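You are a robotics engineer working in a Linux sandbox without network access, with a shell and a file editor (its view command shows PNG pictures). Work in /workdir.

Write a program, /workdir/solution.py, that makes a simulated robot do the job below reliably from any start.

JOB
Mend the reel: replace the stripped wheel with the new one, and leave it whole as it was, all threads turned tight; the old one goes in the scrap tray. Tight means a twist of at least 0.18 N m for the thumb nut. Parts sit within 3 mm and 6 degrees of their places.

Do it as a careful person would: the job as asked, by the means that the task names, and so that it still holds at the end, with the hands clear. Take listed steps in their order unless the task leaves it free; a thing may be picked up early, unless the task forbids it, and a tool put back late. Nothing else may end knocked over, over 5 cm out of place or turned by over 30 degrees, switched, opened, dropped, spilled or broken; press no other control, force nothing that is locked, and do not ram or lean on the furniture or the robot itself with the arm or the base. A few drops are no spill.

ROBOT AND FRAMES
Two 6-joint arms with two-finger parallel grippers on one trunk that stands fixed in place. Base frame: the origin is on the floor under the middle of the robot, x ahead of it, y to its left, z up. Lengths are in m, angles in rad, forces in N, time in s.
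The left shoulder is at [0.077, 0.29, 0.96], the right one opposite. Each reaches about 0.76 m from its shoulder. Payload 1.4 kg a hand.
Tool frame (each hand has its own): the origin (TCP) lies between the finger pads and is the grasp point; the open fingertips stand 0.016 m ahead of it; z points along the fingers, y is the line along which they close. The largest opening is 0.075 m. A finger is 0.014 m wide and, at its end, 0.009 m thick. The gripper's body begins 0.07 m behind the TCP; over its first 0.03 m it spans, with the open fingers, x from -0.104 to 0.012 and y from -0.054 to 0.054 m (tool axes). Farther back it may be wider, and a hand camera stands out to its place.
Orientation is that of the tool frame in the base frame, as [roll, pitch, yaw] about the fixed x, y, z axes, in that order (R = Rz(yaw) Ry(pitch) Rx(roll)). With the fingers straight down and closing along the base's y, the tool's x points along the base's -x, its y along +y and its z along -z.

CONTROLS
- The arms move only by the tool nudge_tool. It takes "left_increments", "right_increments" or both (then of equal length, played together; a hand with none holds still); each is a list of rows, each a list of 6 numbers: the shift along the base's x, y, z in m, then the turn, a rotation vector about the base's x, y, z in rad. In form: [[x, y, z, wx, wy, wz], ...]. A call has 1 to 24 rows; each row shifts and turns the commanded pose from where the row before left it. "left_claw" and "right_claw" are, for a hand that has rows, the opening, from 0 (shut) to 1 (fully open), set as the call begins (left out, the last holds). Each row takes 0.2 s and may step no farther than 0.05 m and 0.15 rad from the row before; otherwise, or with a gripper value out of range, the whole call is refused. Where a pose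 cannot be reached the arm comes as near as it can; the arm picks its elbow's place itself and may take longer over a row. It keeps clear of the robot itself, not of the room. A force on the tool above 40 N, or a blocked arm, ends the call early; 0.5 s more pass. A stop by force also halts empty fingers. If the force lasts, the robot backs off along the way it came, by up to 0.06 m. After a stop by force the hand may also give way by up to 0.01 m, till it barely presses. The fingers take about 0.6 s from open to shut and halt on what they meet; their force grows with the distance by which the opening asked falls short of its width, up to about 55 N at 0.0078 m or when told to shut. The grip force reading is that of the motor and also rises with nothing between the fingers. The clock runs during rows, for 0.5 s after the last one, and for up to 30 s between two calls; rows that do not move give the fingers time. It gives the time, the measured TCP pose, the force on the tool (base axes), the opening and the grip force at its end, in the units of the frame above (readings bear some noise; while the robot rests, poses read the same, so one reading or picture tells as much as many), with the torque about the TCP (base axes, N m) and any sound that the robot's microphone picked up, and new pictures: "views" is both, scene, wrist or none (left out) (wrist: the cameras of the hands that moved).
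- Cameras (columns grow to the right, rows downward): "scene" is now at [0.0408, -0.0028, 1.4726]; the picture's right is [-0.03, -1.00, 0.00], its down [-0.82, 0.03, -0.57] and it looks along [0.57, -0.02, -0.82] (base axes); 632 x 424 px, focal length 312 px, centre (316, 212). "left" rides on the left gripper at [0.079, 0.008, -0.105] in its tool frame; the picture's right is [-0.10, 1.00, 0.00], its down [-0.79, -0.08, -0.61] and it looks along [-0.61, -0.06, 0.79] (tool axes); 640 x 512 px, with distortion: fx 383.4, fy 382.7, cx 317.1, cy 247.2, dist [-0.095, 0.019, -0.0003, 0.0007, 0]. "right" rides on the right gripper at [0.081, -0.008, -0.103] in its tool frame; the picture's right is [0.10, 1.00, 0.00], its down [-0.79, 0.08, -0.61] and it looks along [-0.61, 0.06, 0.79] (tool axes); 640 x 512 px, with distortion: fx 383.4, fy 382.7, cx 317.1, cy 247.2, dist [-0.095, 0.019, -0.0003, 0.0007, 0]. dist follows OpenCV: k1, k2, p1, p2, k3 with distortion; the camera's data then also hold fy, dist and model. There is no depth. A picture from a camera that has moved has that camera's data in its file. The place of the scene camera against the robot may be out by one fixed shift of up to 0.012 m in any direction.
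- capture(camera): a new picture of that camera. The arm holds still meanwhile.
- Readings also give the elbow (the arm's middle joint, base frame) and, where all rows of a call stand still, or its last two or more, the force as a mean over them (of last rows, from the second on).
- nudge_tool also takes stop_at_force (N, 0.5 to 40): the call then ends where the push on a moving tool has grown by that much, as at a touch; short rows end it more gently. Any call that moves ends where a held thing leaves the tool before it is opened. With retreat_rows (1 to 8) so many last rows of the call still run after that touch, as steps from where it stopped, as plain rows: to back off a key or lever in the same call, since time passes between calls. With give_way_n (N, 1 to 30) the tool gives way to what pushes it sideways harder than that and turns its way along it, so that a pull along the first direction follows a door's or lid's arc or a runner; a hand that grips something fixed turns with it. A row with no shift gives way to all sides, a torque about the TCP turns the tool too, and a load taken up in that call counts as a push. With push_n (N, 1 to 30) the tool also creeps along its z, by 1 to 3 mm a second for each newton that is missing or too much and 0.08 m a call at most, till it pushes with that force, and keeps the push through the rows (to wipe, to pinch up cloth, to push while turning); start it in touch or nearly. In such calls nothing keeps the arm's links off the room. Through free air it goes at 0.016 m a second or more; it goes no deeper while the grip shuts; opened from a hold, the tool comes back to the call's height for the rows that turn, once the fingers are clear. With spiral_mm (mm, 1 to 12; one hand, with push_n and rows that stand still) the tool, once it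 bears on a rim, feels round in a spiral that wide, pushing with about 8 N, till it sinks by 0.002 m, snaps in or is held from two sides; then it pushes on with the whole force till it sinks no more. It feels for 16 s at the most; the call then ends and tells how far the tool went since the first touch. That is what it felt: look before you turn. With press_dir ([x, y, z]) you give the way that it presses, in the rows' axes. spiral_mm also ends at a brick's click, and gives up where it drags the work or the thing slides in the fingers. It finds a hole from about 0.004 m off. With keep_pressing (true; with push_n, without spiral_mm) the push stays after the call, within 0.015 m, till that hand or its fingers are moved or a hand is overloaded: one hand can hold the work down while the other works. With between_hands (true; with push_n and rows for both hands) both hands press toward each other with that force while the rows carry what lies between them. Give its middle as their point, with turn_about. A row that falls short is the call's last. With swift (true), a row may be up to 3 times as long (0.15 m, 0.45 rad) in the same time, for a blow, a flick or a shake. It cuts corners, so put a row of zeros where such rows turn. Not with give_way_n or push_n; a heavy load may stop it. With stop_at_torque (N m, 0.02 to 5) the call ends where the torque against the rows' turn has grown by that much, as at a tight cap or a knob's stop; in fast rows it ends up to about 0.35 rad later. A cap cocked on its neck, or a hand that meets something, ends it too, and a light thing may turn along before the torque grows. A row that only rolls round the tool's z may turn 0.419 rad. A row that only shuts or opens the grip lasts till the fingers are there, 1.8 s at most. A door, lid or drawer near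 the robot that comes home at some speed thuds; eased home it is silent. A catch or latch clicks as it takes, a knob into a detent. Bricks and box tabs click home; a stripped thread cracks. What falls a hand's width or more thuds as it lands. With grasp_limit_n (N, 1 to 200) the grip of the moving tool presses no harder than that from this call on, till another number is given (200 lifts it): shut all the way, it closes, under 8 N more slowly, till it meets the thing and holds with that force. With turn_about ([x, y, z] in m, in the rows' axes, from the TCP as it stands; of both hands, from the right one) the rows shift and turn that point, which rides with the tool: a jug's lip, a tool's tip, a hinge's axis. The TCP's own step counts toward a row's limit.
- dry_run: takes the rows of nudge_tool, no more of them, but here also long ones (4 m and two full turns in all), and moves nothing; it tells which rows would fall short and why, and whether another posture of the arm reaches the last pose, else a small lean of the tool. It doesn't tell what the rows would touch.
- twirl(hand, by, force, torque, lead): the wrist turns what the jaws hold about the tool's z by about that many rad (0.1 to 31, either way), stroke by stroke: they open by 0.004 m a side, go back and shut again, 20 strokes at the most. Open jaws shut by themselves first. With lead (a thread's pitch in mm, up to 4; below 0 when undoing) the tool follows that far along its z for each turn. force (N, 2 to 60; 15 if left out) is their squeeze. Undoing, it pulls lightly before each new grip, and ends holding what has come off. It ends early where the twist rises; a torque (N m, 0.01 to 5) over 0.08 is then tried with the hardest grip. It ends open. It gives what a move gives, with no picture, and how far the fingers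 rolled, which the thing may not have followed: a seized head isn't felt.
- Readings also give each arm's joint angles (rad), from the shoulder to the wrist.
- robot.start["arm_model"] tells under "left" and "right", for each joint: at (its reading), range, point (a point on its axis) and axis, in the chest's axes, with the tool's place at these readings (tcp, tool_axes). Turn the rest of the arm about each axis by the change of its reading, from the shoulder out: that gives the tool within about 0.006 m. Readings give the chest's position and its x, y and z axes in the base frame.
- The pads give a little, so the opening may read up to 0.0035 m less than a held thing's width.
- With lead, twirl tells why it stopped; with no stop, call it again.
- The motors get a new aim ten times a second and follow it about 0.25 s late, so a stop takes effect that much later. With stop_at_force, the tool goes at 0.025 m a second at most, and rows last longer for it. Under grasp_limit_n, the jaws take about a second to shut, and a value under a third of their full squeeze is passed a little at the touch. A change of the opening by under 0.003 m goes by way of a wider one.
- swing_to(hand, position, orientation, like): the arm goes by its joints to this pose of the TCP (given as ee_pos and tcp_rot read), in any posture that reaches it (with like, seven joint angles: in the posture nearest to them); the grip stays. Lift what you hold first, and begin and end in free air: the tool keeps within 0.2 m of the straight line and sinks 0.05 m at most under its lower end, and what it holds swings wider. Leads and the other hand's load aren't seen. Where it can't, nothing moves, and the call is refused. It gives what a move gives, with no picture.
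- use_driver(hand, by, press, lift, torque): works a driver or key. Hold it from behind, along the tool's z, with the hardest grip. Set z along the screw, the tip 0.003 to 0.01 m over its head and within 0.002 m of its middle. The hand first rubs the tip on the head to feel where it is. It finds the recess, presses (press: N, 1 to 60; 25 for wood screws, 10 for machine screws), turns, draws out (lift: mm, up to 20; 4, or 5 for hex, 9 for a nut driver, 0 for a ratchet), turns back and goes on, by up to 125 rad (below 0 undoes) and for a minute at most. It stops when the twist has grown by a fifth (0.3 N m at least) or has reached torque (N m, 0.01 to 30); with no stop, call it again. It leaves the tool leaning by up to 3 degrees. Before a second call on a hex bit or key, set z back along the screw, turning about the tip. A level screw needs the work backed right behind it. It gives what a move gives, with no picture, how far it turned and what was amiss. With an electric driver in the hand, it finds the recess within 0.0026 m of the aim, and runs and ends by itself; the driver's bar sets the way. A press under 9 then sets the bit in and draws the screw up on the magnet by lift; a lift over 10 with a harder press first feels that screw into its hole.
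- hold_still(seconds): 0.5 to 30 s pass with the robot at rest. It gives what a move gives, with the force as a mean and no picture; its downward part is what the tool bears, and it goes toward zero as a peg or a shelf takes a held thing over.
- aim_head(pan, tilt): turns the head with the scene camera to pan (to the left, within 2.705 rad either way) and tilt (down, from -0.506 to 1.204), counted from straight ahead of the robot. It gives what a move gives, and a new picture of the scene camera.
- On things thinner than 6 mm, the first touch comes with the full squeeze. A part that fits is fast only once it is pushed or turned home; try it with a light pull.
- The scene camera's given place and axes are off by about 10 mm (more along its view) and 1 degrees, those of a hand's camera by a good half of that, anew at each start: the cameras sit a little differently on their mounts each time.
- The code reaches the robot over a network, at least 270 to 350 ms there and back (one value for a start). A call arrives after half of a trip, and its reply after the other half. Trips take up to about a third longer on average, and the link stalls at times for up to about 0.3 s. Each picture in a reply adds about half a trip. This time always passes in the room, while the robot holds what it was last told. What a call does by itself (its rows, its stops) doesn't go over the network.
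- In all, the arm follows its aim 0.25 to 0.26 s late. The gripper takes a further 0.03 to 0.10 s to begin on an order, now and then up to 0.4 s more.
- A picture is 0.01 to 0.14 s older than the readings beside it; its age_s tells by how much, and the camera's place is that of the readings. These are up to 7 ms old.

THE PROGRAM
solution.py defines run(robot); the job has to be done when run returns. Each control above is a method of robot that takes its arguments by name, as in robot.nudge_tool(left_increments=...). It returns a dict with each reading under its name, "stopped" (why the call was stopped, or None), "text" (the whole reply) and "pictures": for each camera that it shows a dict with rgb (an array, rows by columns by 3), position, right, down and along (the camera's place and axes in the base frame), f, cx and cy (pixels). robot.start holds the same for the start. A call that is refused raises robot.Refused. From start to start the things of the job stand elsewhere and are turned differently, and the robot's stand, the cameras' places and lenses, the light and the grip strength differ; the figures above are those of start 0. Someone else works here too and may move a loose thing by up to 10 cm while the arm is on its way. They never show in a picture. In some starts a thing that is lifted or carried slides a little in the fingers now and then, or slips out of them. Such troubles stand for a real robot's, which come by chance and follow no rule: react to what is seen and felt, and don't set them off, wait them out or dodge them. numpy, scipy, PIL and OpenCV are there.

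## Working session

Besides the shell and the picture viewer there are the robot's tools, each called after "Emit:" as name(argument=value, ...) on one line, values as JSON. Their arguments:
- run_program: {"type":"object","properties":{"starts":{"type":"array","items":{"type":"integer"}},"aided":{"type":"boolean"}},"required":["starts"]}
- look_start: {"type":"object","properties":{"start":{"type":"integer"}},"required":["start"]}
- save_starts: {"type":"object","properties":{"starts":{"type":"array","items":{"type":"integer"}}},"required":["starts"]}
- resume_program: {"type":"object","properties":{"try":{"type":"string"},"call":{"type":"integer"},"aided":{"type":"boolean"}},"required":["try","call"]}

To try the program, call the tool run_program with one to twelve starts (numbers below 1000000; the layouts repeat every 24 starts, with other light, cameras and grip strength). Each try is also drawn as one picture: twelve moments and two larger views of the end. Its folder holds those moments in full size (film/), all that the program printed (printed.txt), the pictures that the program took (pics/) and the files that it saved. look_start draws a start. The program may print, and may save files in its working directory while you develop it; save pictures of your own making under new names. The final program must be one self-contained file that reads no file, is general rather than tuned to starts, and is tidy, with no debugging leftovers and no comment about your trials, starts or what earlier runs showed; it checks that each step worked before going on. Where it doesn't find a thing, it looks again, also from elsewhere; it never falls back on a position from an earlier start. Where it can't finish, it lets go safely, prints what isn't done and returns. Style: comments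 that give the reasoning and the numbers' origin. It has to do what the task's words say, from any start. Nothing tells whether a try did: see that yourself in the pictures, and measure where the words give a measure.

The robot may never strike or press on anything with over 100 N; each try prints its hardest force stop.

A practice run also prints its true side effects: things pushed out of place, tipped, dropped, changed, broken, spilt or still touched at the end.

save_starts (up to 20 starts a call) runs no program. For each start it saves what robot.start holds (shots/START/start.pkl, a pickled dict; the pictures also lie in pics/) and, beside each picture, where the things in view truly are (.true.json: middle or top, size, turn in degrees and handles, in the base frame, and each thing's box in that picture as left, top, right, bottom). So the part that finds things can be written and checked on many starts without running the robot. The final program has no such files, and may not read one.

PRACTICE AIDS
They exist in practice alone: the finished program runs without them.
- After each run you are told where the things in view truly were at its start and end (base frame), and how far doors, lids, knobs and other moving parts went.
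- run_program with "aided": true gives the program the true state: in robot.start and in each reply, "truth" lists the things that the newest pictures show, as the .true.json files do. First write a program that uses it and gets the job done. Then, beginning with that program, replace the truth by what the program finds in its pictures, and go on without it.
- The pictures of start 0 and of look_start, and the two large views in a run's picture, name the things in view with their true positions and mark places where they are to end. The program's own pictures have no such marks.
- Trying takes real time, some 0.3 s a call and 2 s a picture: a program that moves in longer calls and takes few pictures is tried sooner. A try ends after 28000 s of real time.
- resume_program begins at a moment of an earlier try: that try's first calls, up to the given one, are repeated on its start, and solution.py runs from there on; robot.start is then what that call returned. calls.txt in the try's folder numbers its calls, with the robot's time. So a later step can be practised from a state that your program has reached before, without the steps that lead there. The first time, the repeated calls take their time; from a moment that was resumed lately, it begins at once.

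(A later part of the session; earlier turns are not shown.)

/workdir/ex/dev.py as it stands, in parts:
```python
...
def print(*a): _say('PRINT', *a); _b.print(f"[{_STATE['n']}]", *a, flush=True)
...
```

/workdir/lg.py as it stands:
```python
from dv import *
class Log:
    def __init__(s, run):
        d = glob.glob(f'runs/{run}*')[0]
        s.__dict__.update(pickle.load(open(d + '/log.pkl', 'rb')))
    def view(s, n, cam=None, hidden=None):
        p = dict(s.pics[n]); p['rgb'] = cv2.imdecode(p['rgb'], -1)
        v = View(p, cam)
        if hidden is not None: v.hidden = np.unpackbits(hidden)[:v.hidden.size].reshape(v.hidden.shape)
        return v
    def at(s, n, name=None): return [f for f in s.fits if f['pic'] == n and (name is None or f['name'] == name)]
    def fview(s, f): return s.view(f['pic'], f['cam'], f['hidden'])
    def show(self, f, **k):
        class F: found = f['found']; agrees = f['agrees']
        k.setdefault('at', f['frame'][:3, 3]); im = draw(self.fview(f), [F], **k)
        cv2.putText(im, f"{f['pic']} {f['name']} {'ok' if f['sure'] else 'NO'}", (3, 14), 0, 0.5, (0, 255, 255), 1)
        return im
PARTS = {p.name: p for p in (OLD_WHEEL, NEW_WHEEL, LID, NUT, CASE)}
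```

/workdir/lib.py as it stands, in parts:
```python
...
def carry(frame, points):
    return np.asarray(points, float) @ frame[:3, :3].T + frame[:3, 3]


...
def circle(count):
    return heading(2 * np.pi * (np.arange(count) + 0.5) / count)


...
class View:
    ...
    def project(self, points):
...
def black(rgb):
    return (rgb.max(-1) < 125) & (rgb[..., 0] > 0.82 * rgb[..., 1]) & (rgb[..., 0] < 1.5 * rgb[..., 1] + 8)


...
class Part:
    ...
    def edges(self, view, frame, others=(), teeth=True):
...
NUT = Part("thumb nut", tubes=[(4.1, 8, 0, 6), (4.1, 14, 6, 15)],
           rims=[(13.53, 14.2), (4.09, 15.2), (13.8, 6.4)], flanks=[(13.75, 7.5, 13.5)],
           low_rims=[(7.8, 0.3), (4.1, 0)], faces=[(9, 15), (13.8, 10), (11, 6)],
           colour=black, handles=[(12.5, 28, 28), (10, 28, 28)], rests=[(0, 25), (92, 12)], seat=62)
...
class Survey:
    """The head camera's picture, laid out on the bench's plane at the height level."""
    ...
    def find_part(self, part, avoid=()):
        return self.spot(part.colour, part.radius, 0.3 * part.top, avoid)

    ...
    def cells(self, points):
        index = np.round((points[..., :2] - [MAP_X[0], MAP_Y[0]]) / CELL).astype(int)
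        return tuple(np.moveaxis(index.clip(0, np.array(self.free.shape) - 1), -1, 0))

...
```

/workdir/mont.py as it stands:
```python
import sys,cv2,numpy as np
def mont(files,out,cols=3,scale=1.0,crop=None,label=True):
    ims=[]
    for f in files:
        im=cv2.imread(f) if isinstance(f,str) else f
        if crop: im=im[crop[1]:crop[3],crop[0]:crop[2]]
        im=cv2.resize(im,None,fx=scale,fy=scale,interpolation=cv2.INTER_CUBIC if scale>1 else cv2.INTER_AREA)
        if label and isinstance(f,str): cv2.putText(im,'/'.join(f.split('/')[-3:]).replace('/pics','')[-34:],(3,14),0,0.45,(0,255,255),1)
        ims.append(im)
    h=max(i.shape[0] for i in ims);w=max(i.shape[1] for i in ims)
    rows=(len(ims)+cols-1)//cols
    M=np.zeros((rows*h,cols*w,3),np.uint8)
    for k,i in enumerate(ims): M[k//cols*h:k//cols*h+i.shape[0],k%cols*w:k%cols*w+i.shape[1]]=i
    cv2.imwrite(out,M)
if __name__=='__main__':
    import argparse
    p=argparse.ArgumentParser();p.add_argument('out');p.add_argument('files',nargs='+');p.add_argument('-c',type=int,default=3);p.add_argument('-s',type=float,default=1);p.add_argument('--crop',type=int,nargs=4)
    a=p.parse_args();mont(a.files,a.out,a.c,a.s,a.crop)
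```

```bash
cd /workdir && awk -F'[][ ]+' '$2>=372 && $2<=450' runs/026_start1013/log.txt | grep -v "plate ok" | cut -c1-190
```

```text
[ 372  936.1]       mv r  8 by[  8.16   2.05 -61.67] err[-0.62  0.38 -0.36] [-0.08  0.05  0.  ] w75.2 tw-0.07 
[ 374  937.6]   look_at -> View
[ 374  937.6]     round thumb nut ['n66 sh0.87 t2 [-24.14 142.44   7.57]', 'n53 sh0.53 t175 [-24.55 142.31  13.03]'] T[365. -28. 747.] y28 t0
[ 374  937.6]   locate -> ([364. -28. 740.], View)
[ 374  937.6] route thumb nut [364. -28. 740.] False
[ 374  937.6]   route -> (right, 0.262, 0.729, partial)
[ 374  937.6] move thumb nut
[ 374  937.6] look_over_bench
[ 375  954.8]       mv r 18 by[-103.24 -337.21  155.83] err[ 1.13  0.66 -0.31] [0.1  0.2  0.19] w75.2 tw-0.06 
[ 376  956.2] route thumb nut [364. -28. 740.] False
[ 376  956.2]   route -> (right, 0.262, 0.729, partial)
[ 376  956.2] take_from_bench right thumb nut [364. -28. 740.] 0.729 0.262
[ 377  961.9]       mv r 19 by[ 111.09  349.27 -198.01] err[-1.71 -0.1   1.98] [-0.02 -0.11  0.12] w75.2 tw-0.01 
[ 379  964.0]     fit thumb nut      ok  n68 sh0.88 st0.6 at[-24.43 142.31   0.05] tilt[-0.12 -0.29] d[-0.46 -0.3   0.05]  T[365. -28. 747.] y28 t0
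[ 380  967.1]       mv r  4 by[ -0.21  -1.55 -22.23] err[ 0.4  -1.05 -0.77] [ 0.11 -0.   -0.2 ] w55.5 tw0.00 
[ 381  967.1]     fit thumb nut      ok  n67 sh0.87 st0.7 at[-24.37 142.42   0.07] tilt[-0.48 -0.47] d[0.05 0.11 0.07]  T[365. -28. 747.] y28 t0
[ 383  972.1]       mv r  3 by[ -0.24   1.32 -12.69] err[ 0.91 -0.4  -0.06] [ 0.04  0.06 -0.23] w44.5 tw0.00 
[ 384  972.1]     fit thumb nut      ok  n62 sh0.81 st0.5 at[-24.4  142.4    0.06] tilt[-0.79 -0.52] d[-0.03 -0.02  0.06]  T[365. -28. 747.] y28 t0
[ 385  974.8]       mv r  3 by[-1.07  0.36 -6.01] err[0.38 1.01 1.6 ] [ 0.11 -0.05 -0.02] w44.5 tw0.01 
[ 386  976.5]       mv r  3 by[-0.38 -1.01 -1.6 ] err[-0.02  0.66  0.84] [ 0.09 -0.04 -0.03] w44.5 tw0.02 
[ 387  979.0] DROP thumb nut at [-24.39 142.39   0.06] row 0 of 6
[ 389  983.3]       mv r  5 by[ 0.  0. 12.] err[ 0.8   0.57 -0.51] [-0.06  0.06 -0.05] w26.0 tw-0.01 
[ 390  983.3]     fit thumb nut      ok  n45 sh0.85 st4.3 at[-24.61 141.6    9.97] tilt[-0.14 -0.25] d[-1.02 -1.31 -1.61]  T[367. -27. 755.] y28 t0
[ 390  983.3]     fit thumb nut      ok  n46 sh0.87 st1.1 at[-23.69 142.61   8.66] tilt[-0.34 -0.78] d[-0.1  -0.29 -2.92] WIDE T[367. -27. 755.] y28 t0
[ 391  987.8]       mv r  9 by[ 0.  0. 28.] err[-0.35 -0.21 -2.15] [ 0.03 -0.01 -0.  ] w26.0 tw0.00 
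[ 391  987.8] set_on_post 0.373
[ 392  991.9]       mv r 14 by[  26.86 -140.95   56.69] err[-0.98  0.63 -0.55] [-0.27 -0.2   0.21] w26.0 tw0.02 
[ 392  991.9] line_up 0.373 [0. 0. 0.] 0.001
[ 393  991.9]     fit thumb nut      ok  n48 sh0.91 st4.4 at[ 1.19  0.43 91.86] tilt[0.02 0.19] d[-1.25 -0.84 -1.72]  T[ 392. -169.  837.] y8 t0
[ 393  991.9]     fit thumb nut      ok  n51 sh0.96 st1.4 at[ 2.77  1.19 90.14] tilt[-0.46 -0.2 ] d[ 0.33 -0.08 -3.44] WIDE T[ 392. -169.  837.] y8 t0
[ 393  991.9]     fit lid            ok  n94 sh0.81 st0.5 at[ 2.4   0.5  38.99] tilt[ 0.01 -0.01] d[ 0.41  0.53 -0.01]  T[ 392. -170.  790.] y-83 t0
[ 394  995.8]       mv r  4 by[  1.2   -0.   -12.86] err[-1.53 -1.76 -1.65] [-0.1   0.38 -0.1 ] w26.0 tw-0.09 
[ 395  997.5]       mv r  3 by[1.53 1.76 1.65] err[-0.92 -0.3  -0.71] [-0.03  0.11  0.  ] w26.0 tw0.04 
[ 396  999.3]       mv r  3 by[0.92 0.3  0.71] err[-0.04  0.01  0.09] [ 0.01 -0.05  0.02] w26.0 tw-0.01 
[ 397  999.3]     fit thumb nut      ok  n50 sh0.94 st4.4 at[ 2.23  0.49 79.02] tilt[-0.08  0.11] d[-1.3  -0.8  -1.72]  T[ 394. -169.  824.] y8 t0
[ 397  999.3]     fit thumb nut      ok  n51 sh0.96 st1.2 at[ 3.85  1.27 77.24] tilt[-0.52 -0.25] d[ 0.32 -0.02 -3.5 ] WIDE T[ 394. -169.  824.] y8 t0
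[ 397  999.3]     fit lid            ok  n87 sh0.81 st0.1 at[ 2.44  0.5  39.  ] tilt[ 0.   -0.01] d[ 0.05  0.   -0.  ]  T[ 392. -170.  790.] y-83 t0
[ 397  999.3] lower [ 389. -171.  833.] 0.004
[ 398 1002.9]       mv r  3 by[ 0.24 -0.04 -4.  ] err[1.21 0.79 2.83] [ 0.11 -0.48 -0.01] w26.0 tw0.00 contact
[ 399 1004.6]       mv r  3 by[-1.21 -0.79 -5.5 ] err[1.29 0.73 5.38] [ 0.17 -0.46 -0.01] w26.0 tw0.00 contact
[ 399 1004.6]   lower -> 0.008
[ 399 1004.6] PRINT The thumb nut is held up 8 mm above its seat; lining it up again.
[ 400 1006.3]       mv r  3 by[0.   0.   3.26] err[-0.05  0.21  0.41] [-0.04  0.31 -0.03] w26.0 tw-0.01 
[ 400 1006.3] line_up 0.373 [0. 0. 0.] 0.001
[ 401 1006.3]     fit thumb nut      ok  n49 sh0.92 st4.4 at[ 3.72  1.37 81.31] tilt[-0.22 -0.08] d[-1.38 -0.81 -1.7 ]  T[ 395. -168.  827.] y8 t0
[ 401 1006.3]     fit thumb nut      ok  n50 sh0.94 st1.1 at[ 4.91  1.96 80.  ] tilt[-0.58 -0.42] d[-0.19 -0.22 -3.01] WIDE T[ 395. -168.  827.] y8 t0
[ 401 1006.3]     fit lid            ok  n93 sh0.79 st0.2 at[ 2.32  0.52 38.99] tilt[ 0. -0.] d[-0.12  0.03 -0.01]  T[ 392. -170.  790.] y-83 t0
[ 402 1009.5]       mv r  3 by[-1.31 -0.81 -2.3 ] err[ 1.68  0.64 -0.  ] [ 0.15 -0.39 -0.08] w26.0 tw0.02 
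[ 403 1011.3]       mv r  3 by[-1.68 -0.64  0.  ] err[ 0.86  0.2  -0.01] [ 0.08 -0.19 -0.1 ] w26.0 tw0.03 
[ 404 1013.0]       mv r  3 by[-0.86 -0.2   0.01] err[ 0.06 -0.04 -0.02] [-0.02 -0.01 -0.08] w26.0 tw0.00 
[ 405 1013.0]     fit thumb nut      ok  n50 sh0.94 st4.4 at[ 2.47  0.54 78.89] tilt[ 0.05 -0.03] d[-1.26 -0.82 -1.73]  T[ 394. -168.  824.] y8 t0
[ 405 1013.0]     fit thumb nut      ok  n50 sh0.94 st1.3 at[ 4.22  1.37 77.01] tilt[-0.59 -0.51] d[ 0.49  0.01 -3.61] WIDE T[ 394. -168.  824.] y8 t0
[ 405 1013.0]     fit lid            ok  n96 sh0.86 st0.2 at[ 2.51  0.27 39.  ] tilt[0. 0.] d[ 0.19 -0.26 -0.  ]  T[ 392. -170.  790.] y-83 t0
[ 405 1013.0] lower [ 389. -171.  833.] 0.004
[ 406 1016.6]       mv r  3 by[ 0.02 -0.27 -4.  ] err[0.36 0.55 2.81] [ 0.15 -0.16 -0.04] w26.0 tw0.00 contact
[ 407 1018.4]       mv r  3 by[-0.36 -0.55 -5.5 ] err[0.48 0.62 5.38] [ 0.16 -0.19 -0.07] w26.0 tw0.00 contact
[ 407 1018.4]   lower -> 0.008
[ 407 1018.4] PRINT The thumb nut is held up 8 mm above its seat; lining it up again.
[ 408 1020.2]       mv r  3 by[0.   0.   3.42] err[-1.31 -0.43  1.02] [-0.08  0.23  0.03] w26.0 tw-0.02 
[ 408 1020.2] line_up 0.373 [-1. -0. -0.] 0.001
[ 409 1020.2]     fit thumb nut      ok  n50 sh0.94 st4.4 at[ 1.53  0.49 81.99] tilt[ 0.09 -0.1 ] d[-1.35 -0.82 -1.7 ]  T[ 393. -169.  828.] y8 t0
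[ 409 1020.2]     fit thumb nut      ok  n52 sh0.98 st1.2 at[ 2.91  1.14 80.47] tilt[-0.5  -0.43] d[ 0.03 -0.17 -3.22] WIDE T[ 393. -169.  828.] y8 t0
[ 409 1020.2]     fit lid            ok  n96 sh0.87 st0.5 at[ 2.54  0.42 38.98] tilt[ 0.01 -0.01] d[ 0.03  0.16 -0.02]  T[ 392. -170.  790.] y-83 t0
[ 410 1023.3]       mv r  3 by[ 0.33 -0.28 -2.99] err[0.26 0.36 1.  ] [ 0.06  0.1  -0.06] w26.0 tw-0.01 
[ 411 1025.0]       mv r  3 by[-0.26 -0.36 -1.  ] err[0.52 0.53 0.95] [ 0.14 -0.01 -0.07] w26.0 tw0.02 
[ 412 1026.9]       mv r  3 by[-0.52 -0.53 -0.95] err[0.4  0.49 0.92] [ 0.11  0.03 -0.06] w26.0 tw0.04 
[ 413 1028.6]       mv r  3 by[-0.4  -0.49 -0.92] err[0.53 0.53 0.76] [ 0.13 -0.03 -0.06] w26.0 tw-0.01 
[ 414 1028.6]     fit thumb nut      ok  n50 sh0.94 st4.4 at[ 2.5   0.79 79.75] tilt[ 0.05 -0.21] d[-1.31 -0.84 -1.71]  T[ 394. -168.  825.] y8 t0
[ 414 1028.6]     fit thumb nut      ok  n52 sh0.98 st1.2 at[ 3.88  1.48 78.22] tilt[-0.5  -0.49] d[ 0.07 -0.15 -3.24] WIDE T[ 394. -168.  825.] y8 t0
[ 414 1028.6]     fit lid            ok  n98 sh0.84 st0.4 at[ 2.36  0.23 38.98] tilt[0.01 0.  ] d[-0.18 -0.19 -0.02]  T[ 392. -170.  790.] y-83 t0
[ 415 1031.9]       mv r  3 by[-0.81 -0.73 -0.75] err[1.3  0.39 0.21] [ 0.14 -0.21 -0.09] w26.0 tw0.01 
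[ 416 1033.7]       mv r  3 by[-1.3  -0.39 -0.21] err[-1.4   0.24 -0.42] [ 0.02  0.09 -0.01] w26.0 tw0.03 
[ 417 1035.4]       mv r  3 by[ 1.4  -0.24  0.42] err[0.91 0.68 0.56] [ 0.16 -0.16 -0.08] w26.0 tw0.00 
[ 418 1037.1]       mv r  3 by[-0.91 -0.68 -0.56] err[-0.41  0.12 -1.13] [ 0.14 -0.09 -0.12] w26.0 tw0.00 
[ 419 1037.1]     fit thumb nut      ok  n50 sh0.94 st4.4 at[ 1.31  0.21 77.91] tilt[-0.27 -0.14] d[-1.31 -0.82 -1.71]  T[ 393. -169.  824.] y7 t0
[ 419 1037.1]     fit thumb nut      ok  n52 sh0.98 st1.2 at[ 2.76  0.9  76.35] tilt[-0.85 -0.48] d[ 0.14 -0.13 -3.28] WIDE T[ 393. -169.  824.] y7 t0
[ 419 1037.1]     fit lid            ok  n91 sh0.83 st0.5 at[ 2.3   0.43 38.98] tilt[ 0.01 -0.  ] d[-0.06  0.2  -0.02]  T[ 392. -170.  790.] y-83 t0
[ 419 1037.1] lower [ 388. -171.  833.] 0.004
[ 420 1040.7]       mv r  3 by[ 0.46  0.02 -4.  ] err[1.64 0.94 3.8 ] [ 0.19 -0.4  -0.08] w26.0 tw0.03 contact
[ 421 1042.4]       mv r  3 by[-1.64 -0.94 -5.5 ] err[1.49 0.97 5.41] [ 0.12 -0.46 -0.04] w26.0 tw0.04 contact
[ 421 1042.4]   lower -> 0.008
[ 421 1042.4] PRINT The thumb nut is held up 8 mm above its seat; lining it up again.
[ 422 1044.1]       mv r  3 by[0.   0.   3.37] err[0.3  0.18 1.26] [ 0.03 -0.06  0.03] w26.0 tw0.03 
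[ 422 1044.1] line_up 0.373 [1. 0. 0.] 0.001
[ 423 1044.1]     fit thumb nut      ok  n46 sh0.87 st4.4 at[ 3.66  1.31 82.28] tilt[-0.36 -0.13] d[-1.3  -0.81 -1.73]  T[ 395. -168.  828.] y7 t1
[ 423 1044.1]     fit thumb nut      ok  n48 sh0.91 st1.2 at[ 5.1   1.98 80.74] tilt[-0.93 -0.39] d[ 0.14 -0.13 -3.27] WIDE T[ 395. -168.  828.] y7 t1
[ 423 1044.1]     fit lid            ok  n91 sh0.80 st0.3 at[ 2.42  0.53 38.99] tilt[ 0.   -0.01] d[ 0.12  0.09 -0.01]  T[ 392. -170.  790.] y-82 t0
[ 424 1047.7]       mv r  3 by[-0.44 -0.48 -3.27] err[ 0.91  0.64 -0.43] [ 0.15 -0.43 -0.11] w26.0 tw0.03 
[ 425 1049.5]       mv r  3 by[-0.91 -0.64  0.43] err[-0.04  0.11 -0.32] [-0.07  0.18 -0.07] w26.0 tw-0.03 
[ 426 1049.5]     fit thumb nut      ok  n50 sh0.94 st4.4 at[ 3.11  0.9  78.75] tilt[0.09 0.03] d[-1.31 -0.82 -1.71]  T[ 395. -168.  824.] y7 t0
[ 426 1049.5]     fit thumb nut      ok  n52 sh0.98 st1.2 at[ 4.48  1.57 77.22] tilt[-0.4  -0.25] d[ 0.06 -0.15 -3.23] WIDE T[ 395. -168.  824.] y7 t0
[ 426 1049.5]     fit lid            ok  n87 sh0.76 st0.5 at[ 2.29  0.36 38.98] tilt[-0.    0.01] d[-0.13 -0.17 -0.02]  T[ 392. -170.  790.] y-82 t0
[ 426 1049.5] lower [ 390. -171.  833.] 0.004
[ 427 1052.9]       mv r  3 by[-0.21 -0.3  -4.  ] err[1.36 0.42 2.95] [ 0.07 -0.31 -0.16] w26.0 tw-0.01 contact
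[ 428 1054.6]       mv r  3 by[-1.36 -0.42 -5.5 ] err[1.62 0.59 5.48] [ 0.13 -0.34 -0.14] w26.0 tw-0.03 contact
[ 428 1054.6]   lower -> 0.008
[ 428 1054.6] PRINT The thumb nut is held up 8 mm above its seat; lining it up again.
[ 429 1056.3]       mv r  3 by[0.   0.   3.31] err[-0.34 -0.04 -0.78] [-0.08  0.26  0.03] w26.0 tw0.02 
[ 429 1056.3] line_up 0.373 [0. 0. 0.] 0.001
[ 430 1056.3]     fit thumb nut      ok  n49 sh0.92 st4.4 at[ 4.24  1.17 80.19] tilt[0.02 0.07] d[-1.31 -0.81 -1.71]  T[ 396. -168.  826.] y7 t0
[ 430 1056.3]     fit thumb nut      ok  n50 sh0.94 st1.2 at[ 5.72  1.86 78.57] tilt[-0.62 -0.28] d[ 0.17 -0.11 -3.34] WIDE T[ 396. -168.  826.] y7 t0
[ 430 1056.3]     fit lid            ok  n90 sh0.80 st0.2 at[ 2.56  0.32 39.  ] tilt[ 0.01 -0.01] d[ 0.27 -0.03 -0.  ]  T[ 392. -170.  790.] y-82 t0
[ 431 1059.5]       mv r  3 by[-1.69 -0.88 -1.19] err[1.05 0.25 1.47] [ 0.38 -0.35 -0.18] w26.0 tw-0.03 
[ 432 1061.2]       mv r  3 by[-1.05 -0.25 -1.47] err[-0.27  0.77 -0.3 ] [-0.14 -0.05  0.06] w26.0 tw0.03 
[ 433 1062.9]       mv r  3 by[ 0.27 -0.77  0.3 ] err[ 0.05  0.74 -0.29] [ 0.07 -0.02 -0.01] w26.0 tw0.00 
[ 434 1064.6]       mv r  3 by[-0.05 -0.74  0.29] err[0.24 0.22 0.42] [ 0.08 -0.11 -0.08] w26.0 tw0.03 
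[ 435 1064.6]     fit thumb nut      ok  n49 sh0.92 st4.4 at[ 2.86  0.5  79.43] tilt[-0.14 -0.09] d[-1.3  -0.85 -1.7 ]  T[ 394. -168.  825.] y7 t0
[ 435 1064.6]     fit thumb nut      ok  n51 sh0.96 st1.2 at[ 4.3   1.22 77.83] tilt[-0.76 -0.43] d[ 0.14 -0.13 -3.3 ] WIDE T[ 394. -168.  825.] y7 t0
[ 435 1064.6]     fit lid            ok  n96 sh0.83 st0.4 at[ 2.37  0.35 38.98] tilt[0. 0.] d[-0.19  0.03 -0.02]  T[ 392. -170.  790.] y-82 t0
[ 435 1064.6] lower [ 389. -171.  833.] 0.004
[ 436 1067.7]       mv r  3 by[-0.44 -0.11 -4.  ] err[ 0.1  -0.12  1.99] [ 0.1  -0.22 -0.06] w26.0 tw-0.03 contact
[ 437 1069.4]       mv r  3 by[-0.1   0.12 -4.  ] err[ 0.17 -0.09  3.95] [ 0.1  -0.23 -0.05] w26.0 tw-0.02 contact
[ 438 1071.2]       mv r  3 by[-0.17  0.09 -5.5 ] err[ 0.25 -0.06  5.45] [ 0.11 -0.23 -0.07] w26.0 tw0.02 contact
[ 438 1071.2]   lower -> 0.008
[ 438 1071.2] PRINT The thumb nut is held up 8 mm above its seat; lining it up again.
[ 439 1072.9]       mv r  3 by[0.   0.   3.67] err[-0.48 -0.54 -0.59] [-0.18  0.25 -0.1 ] w26.0 tw0.01 
[ 439 1072.9] line_up 0.373 [-1. -1. -0.] 0.001
[ 440 1072.9]     fit thumb nut      ok  n48 sh0.91 st4.4 at[ 2.15 -0.11 80.44] tilt[-0.07 -0.03] d[-1.3  -0.82 -1.72]  T[ 394. -169.  826.] y7 t0
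[ 440 1072.9]     fit thumb nut      ok  n50 sh0.94 st1.2 at[ 3.59  0.58 78.87] tilt[-0.59 -0.34] d[ 0.13 -0.14 -3.29] WIDE T[ 394. -169.  826.] y7 t0
[ 440 1072.9]     fit lid            ok  n90 sh0.80 st0.4 at[ 2.46  0.12 38.98] tilt[ 0.01 -0.  ] d[ 0.09 -0.23 -0.02]  T[ 392. -170.  790.] y-82 t0
[ 441 1076.1]       mv r  3 by[-0.97 -0.27 -1.44] err[-0.35  0.07 -0.72] [ 0.09  0.   -0.06] w26.0 tw0.02 
[ 442 1077.8]       mv r  3 by[ 0.35 -0.07  0.72] err[1.04 0.23 1.55] [ 0.01 -0.07 -0.12] w26.0 tw0.01 
[ 443 1079.5]       mv r  3 by[-1.04 -0.23 -1.55] err[0.49 0.18 0.15] [ 0.08 -0.12 -0.09] w26.0 tw0.02 
[ 444 1081.2]       mv r  3 by[-0.49 -0.18 -0.15] err[0.36 0.13 0.18] [ 0.06 -0.09 -0.08] w26.0 tw0.02 
[ 445 1081.2]     fit thumb nut      ok  n49 sh0.92 st4.4 at[ 1.62 -0.2  79.21] tilt[-0.16 -0.04] d[-1.23 -0.83 -1.73]  T[ 393. -169.  825.] y7 t0
[ 445 1081.2]     fit thumb nut      ok  n51 sh0.96 st1.3 at[ 3.19  0.58 77.49] tilt[-0.53 -0.4 ] d[ 0.34 -0.05 -3.46] WIDE T[ 393. -169.  825.] y7 t0
[ 445 1081.2]     fit lid            ok  n84 sh0.78 st0.7 at[ 2.44  0.27 38.97] tilt[0. 0.] d[-0.02  0.15 -0.03]  T[ 392. -170.  790.] y-82 t0
[ 445 1081.2] lower [ 388. -171.  833.] 0.004
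[ 446 1084.3]       mv r  3 by[-0.42 -0.02 -4.  ] err[-0.97 -0.6  -0.73] [-0.07  0.06 -0.08] w26.0 tw-0.01 contact
[ 447 1086.1]       mv r  3 by[ 0.97  0.6  -4.  ] err[-1.14 -0.66  1.  ] [-0.11  0.17 -0.09] w26.0 tw-0.04 contact
[ 448 1087.8]       mv r  3 by[ 1.14  0.66 -3.5 ] err[-1.17 -0.68  3.25] [-0.1   0.14 -0.07] w26.0 tw0.01 contact
[ 449 1089.5]       mv r  3 by[ 1.17  0.68 -5.5 ] err[-1.14 -0.72  5.43] [-0.11  0.14 -0.1 ] w26.0 tw0.01 contact
[ 449 1089.5]   lower -> 0.002
[ 449 1089.5] leave_post
```

```bash
cd /workdir && cat > t24.py <<'EOF'
from lg import *
import sys
sel=[(1010,214),(1010,217),(1010,230),(1003,300),(1003,356),(1003,395),(1008,276),(1014,216),(1003,120)]
tiles=[]
for s,p in sel:
    L=Log(f'026_start{s}')
    f=[f for f in L.fits if f['name']=='lost' and f['pic']==p][0]
    v=L.fview(f); part=PARTS[f['part']]
    im=np.clip(v.rgb,0,255).astype(np.uint8)[...,::-1].copy()
    if f['frame'] is not None:
        for e in part.edges(v,f['frame']):
            for q in v.project(carry(f['frame'],e.points)): cv2.circle(im,tuple(np.round(q).astype(int)),1,(0,255,0),-1)
    cv2.putText(im,f'{s} {p}',(3,20),0,0.7,(0,255,255),2)
    tiles.append(cv2.resize(im,None,fx=0.8,fy=0.8,interpolation=cv2.INTER_AREA))
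cv2.imwrite('tmp.png',np.vstack([np.hstack(tiles[i:i+3]) for i in (0,3,6)]))
EOF
python t24.py
```

```text
(no output)
```

View /workdir/tmp.png

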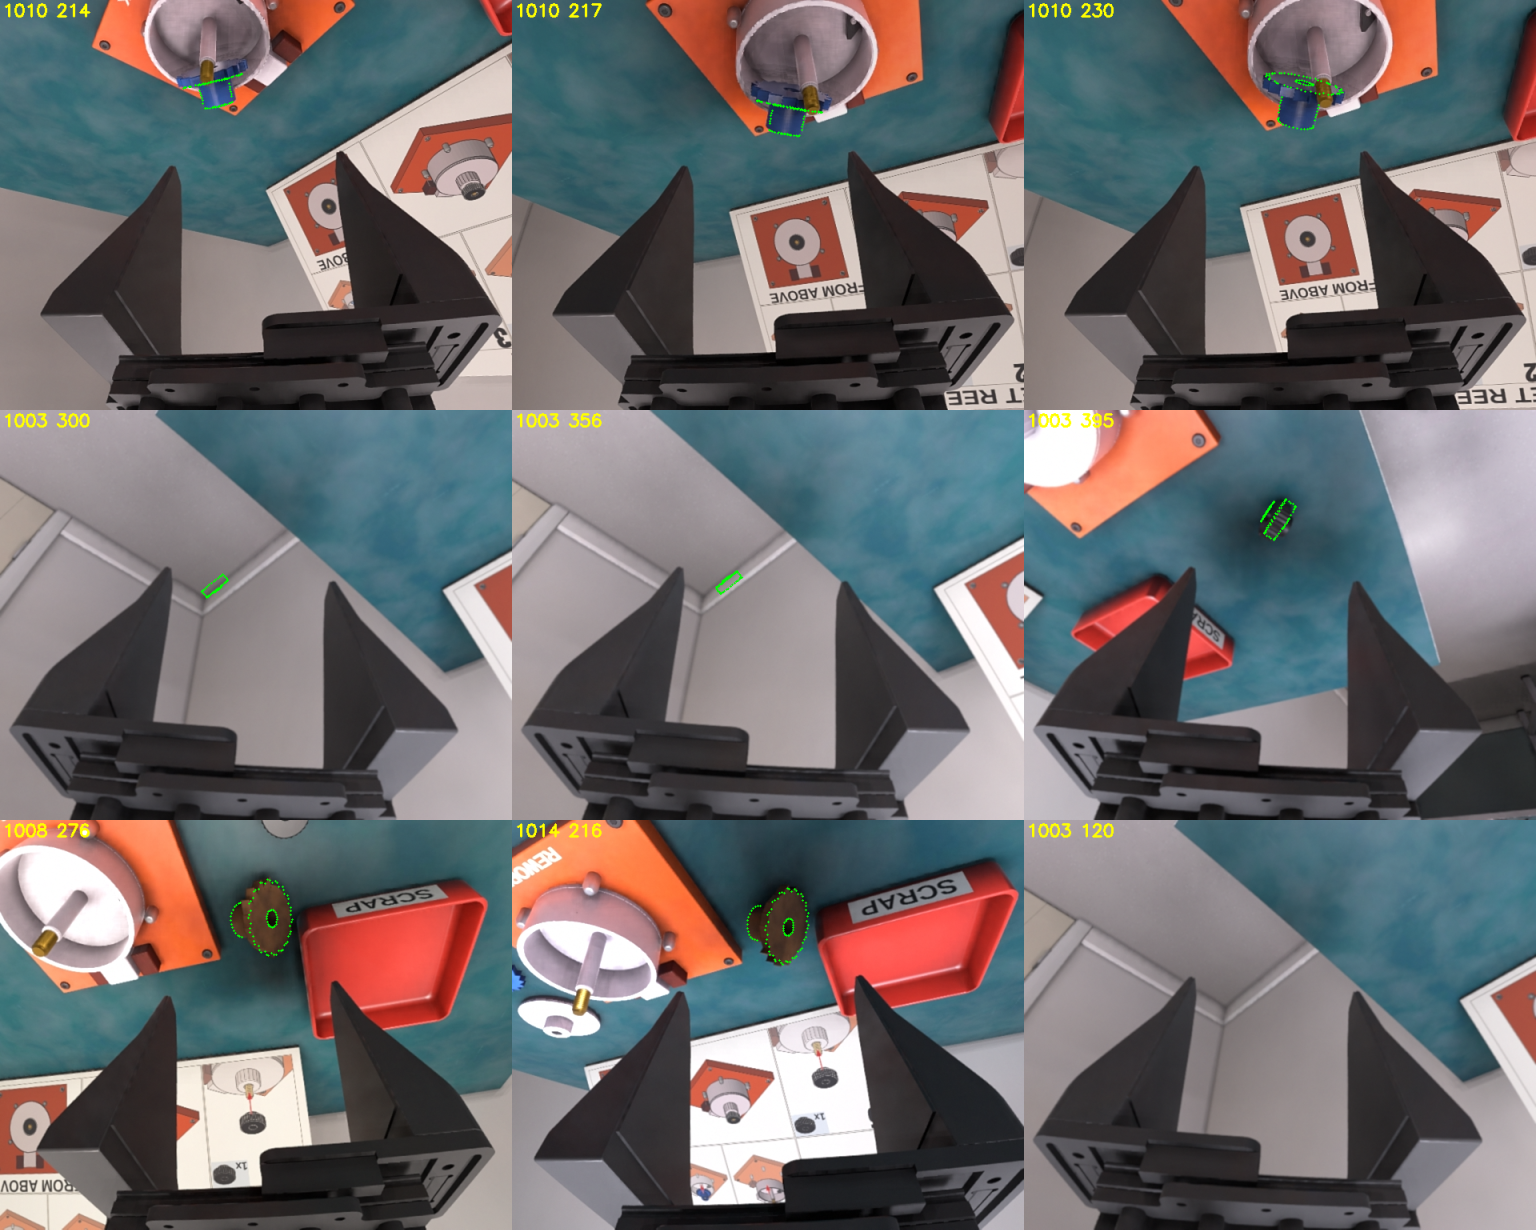

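```bash
cd /workdir && cat t22.py; cat t21.py; cat dv.py | head -40
```

```text
# offline check of the salvage planner with a made-up pose in a logged scene
import time, itertools
from lg import *
L=Log('025_start1007')
class R: start=L.start; Refused=KeyError
job=Job(R); f=[f for f in L.fits if f['name']=='lost'][0]; job.jig=f['jig']
n=[p for p in sorted(L.pics) if L.pics[p]['rgb'] is not None and L.log[p-1][0]=='aim_head'][1]
p=dict(L.pics[n]); p['rgb']=cv2.imdecode(p['rgb'],-1)
job.survey=Survey(p,job.jig[2,3]); job.tray=job.survey.find_slab(TRAY)
job.stack={CASE:job.jig.copy()}
def lying(part,xy,tilt,az,floor=0):
    fr=pose(turn(tilt*DEG*heading(np.array(az*DEG+np.pi/2))),[*xy,0]); return shifted(fr,(job.jig[2,3]+floor-carry(fr,part.hull)[:,2].min())*UP)
post=job.jig[:2,3]
for part,xy,tilt,floor in [(NUT,(0.40,0.0),180,0),(NUT,(0.40,0.0),90,0),(NUT,(0.55,0.2),90,0),(NEW_WHEEL,(0.4,0.0),124,0),(NEW_WHEEL,(0.4,0.0),180,0),(NUT,post+[0.02,0.01],180,0.018),(NUT,job.tray[:2,3],0,0.004),(LID,post+[-0.008,-0.013],67,0.024)]:
  for az in ((0,45,90,135,180,225,270,315) if 0<tilt<180 and part is not LID else (225,)):
    fr=lying(part,xy,tilt,az,floor); t=time.process_time(); out='NONE'
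    for arm,handle,tool,lean in itertools.islice(job.odd_grips(part,fr),30):
        g=job.odd_setting(arm,part,inverse(tool)@fr,lean)
        if g is not None:
            out=f"{arm.side} h{handle} yaw{wrapped(facing(tool))/DEG:.0f} lean{np.arcsin(tool[:3,2]@heading(facing(tool)))/DEG:.0f} -> {lean/DEG:.0f} yaw{wrapped(facing(g))/DEG:.0f} tilt {tilt_of(g@inverse(tool)@fr)/DEG:.0f} at {g[:2,3]}"; break
    print(part.name,np.round(xy,2),tilt,az,out,f'{time.process_time()-t:.1f}s',flush=True)
import sys, time
from lg import *
rng=np.random.default_rng(0); tiles=[]
for d in sorted(glob.glob('runs/025_start*'))[int(sys.argv[1])::int(sys.argv[2])]:
    L=Log(d[5:])
    for f in L.fits:
        if f['name']!='lost': continue
        part=PARTS[f['part']]; t=f['truth'].get({'lid':'reel lid'}.get(f['part'],f['part']))
        if not t or t['centre'][2]<0.7: continue
        v=L.fview(f); jig=f['jig']; tc=f['truth']['reel case']; 
        # truth in the jig's terms
        lidpost=np.array(tc['centre'])-0.011*heading(np.radians(tc['yaw']+90)); off=np.r_[jig[:2,3]-lidpost[:2], jig[2,3]-0.74]
        c=np.array(t['centre'])+off
        place=np.r_[c[:2]+rng.normal(0,0.012,2), jig[2,3]]
        others=[(PARTS[n],q) for n,q in f['others']]
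        t0=time.process_time(); G=part.guesses(v,place); t1=time.process_time()
        fits=[part.refit(v,g,[]) for g in G]; t2=time.process_time()
        fits.sort(key=lambda x:-(x.sure*x.count*x.share)); b=fits[0]
        alt=[x for x in fits if x.frame[:3,2]@b.frame[:3,2]<0.9]
        print(d[-4:],f['pic'],f"{part.name:14s} true tilt {t['tilt']:3d} | {b.sure} n{b.count} sh{b.share:.2f} tilt {tilt_of(b.frame)/DEG:4.0f} d{(part.middle_of(b.frame)-c)*1000}", f"alt n{alt[0].count} sh{alt[0].share:.2f} t{tilt_of(alt[0].frame)/DEG:.0f}" if alt else '', f'{t1-t0:.1f}+{t2-t1:.1f}s',flush=True)
from lib import *
import pickle,glob,json,time
from mont import mont
np.set_printoptions(precision=2,suppress=True,linewidth=200)
def rpose(r,h): return pose(Rotation.from_euler('xyz',r[h+'_tcp_rot']).as_matrix(),r[h+'_ee_pos'])
def draw(view,fits=(),curves=(),s=2,at=None,half=110,gamma=1,mask=False):
    rgb=255*(view.rgb/255)**gamma
    if mask: rgb=rgb*(1-0.4*view.hidden[...,None])
    im=cv2.resize(rgb.clip(0,255).astype(np.uint8),None,fx=s,fy=s,interpolation=cv2.INTER_CUBIC)
    P=lambda u:tuple(int(round(k)) for k in np.clip((u+0.5)*s-0.5,-1e4,1e4))
    for f in fits:
        if f is None: continue
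        for u,a in zip(f.found,f.agrees): cv2.circle(im,P(u),1,(0,255,0) if a else (255,0,255),-1)
    for C in curves:
        for u in view.project(C): cv2.circle(im,P(u),1,(255,255,0),-1)
    if at is not None:
        u=view.project(at).astype(int).clip(0,[view.width,view.height]); h=half
        im=np.pad(im,((h*s,h*s),(h*s,h*s),(0,0)))[u[1]*s:(u[1]+2*h)*s,u[0]*s:(u[0]+2*h)*s]
    im=im[...,::-1].copy()
    return cv2.rotate(im,cv2.ROTATE_180) if view.width==640 and view.height==512 else im
def ring(r,z,n=40,c=(0,0)): return r*heading(np.linspace(0,2*np.pi,n,endpoint=False))+[*c,z]
def truth_of(n):
    T={}
    for f in glob.glob(f'shots/{n}/pics/*.true.json'):
        for t in json.load(open(f))['things']:
            if 'centre' in t: T[t['name']]=t
    return T
```

```bash
cd /workdir && cat > t25.py <<'EOF'
from lg import *
L=Log('026_start1003'); jig=L.fits[0]['jig'] if 'jig' in L.fits[0] else [f for f in L.fits if 'jig' in f][0]['jig']
ns=[p for p in sorted(L.pics) if L.log[p-1][0]=='aim_head']; print(ns)
tiles=[]
for n in [p for p in ns if p in range(113,120) or p in range(295,300)][:2]:
    p=dict(L.pics[n]); p['rgb']=cv2.imdecode(p['rgb'],-1)
    s=Survey(p,jig[2,3]); spot=s.find_part(NUT,[(jig[:3,3],0.05)]); print(n,spot)
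    im=s.rgb.clip(0,255).astype(np.uint8)[...,::-1].copy()
    im[black(s.rgb)&s.bench]=(255,0,255)
    cv2.drawContours(im,cv2.findContours(s.bench.astype(np.uint8),cv2.RETR_LIST,cv2.CHAIN_APPROX_NONE)[0],-1,(0,255,0),1)
    c=s.cells(spot); cv2.circle(im,(int(c[1]),int(c[0])),8,(0,255,255),1)
    tiles.append(cv2.resize(im[::-1,::-1],None,fx=1.6,fy=1.6))
cv2.imwrite('tmp.png',np.hstack(tiles))
EOF
python t25.py
```

```text
[3, 10, 117, 152, 182, 191, 227, 261, 297, 313, 325, 341, 353, 362, 374, 386, 423, 457, 498, 506, 534, 566, 605, 638, 646, 654, 685, 694, 733, 769]
117 [ 0.39 -0.55  0.73]
297 [ 0.39 -0.55  0.73]
```

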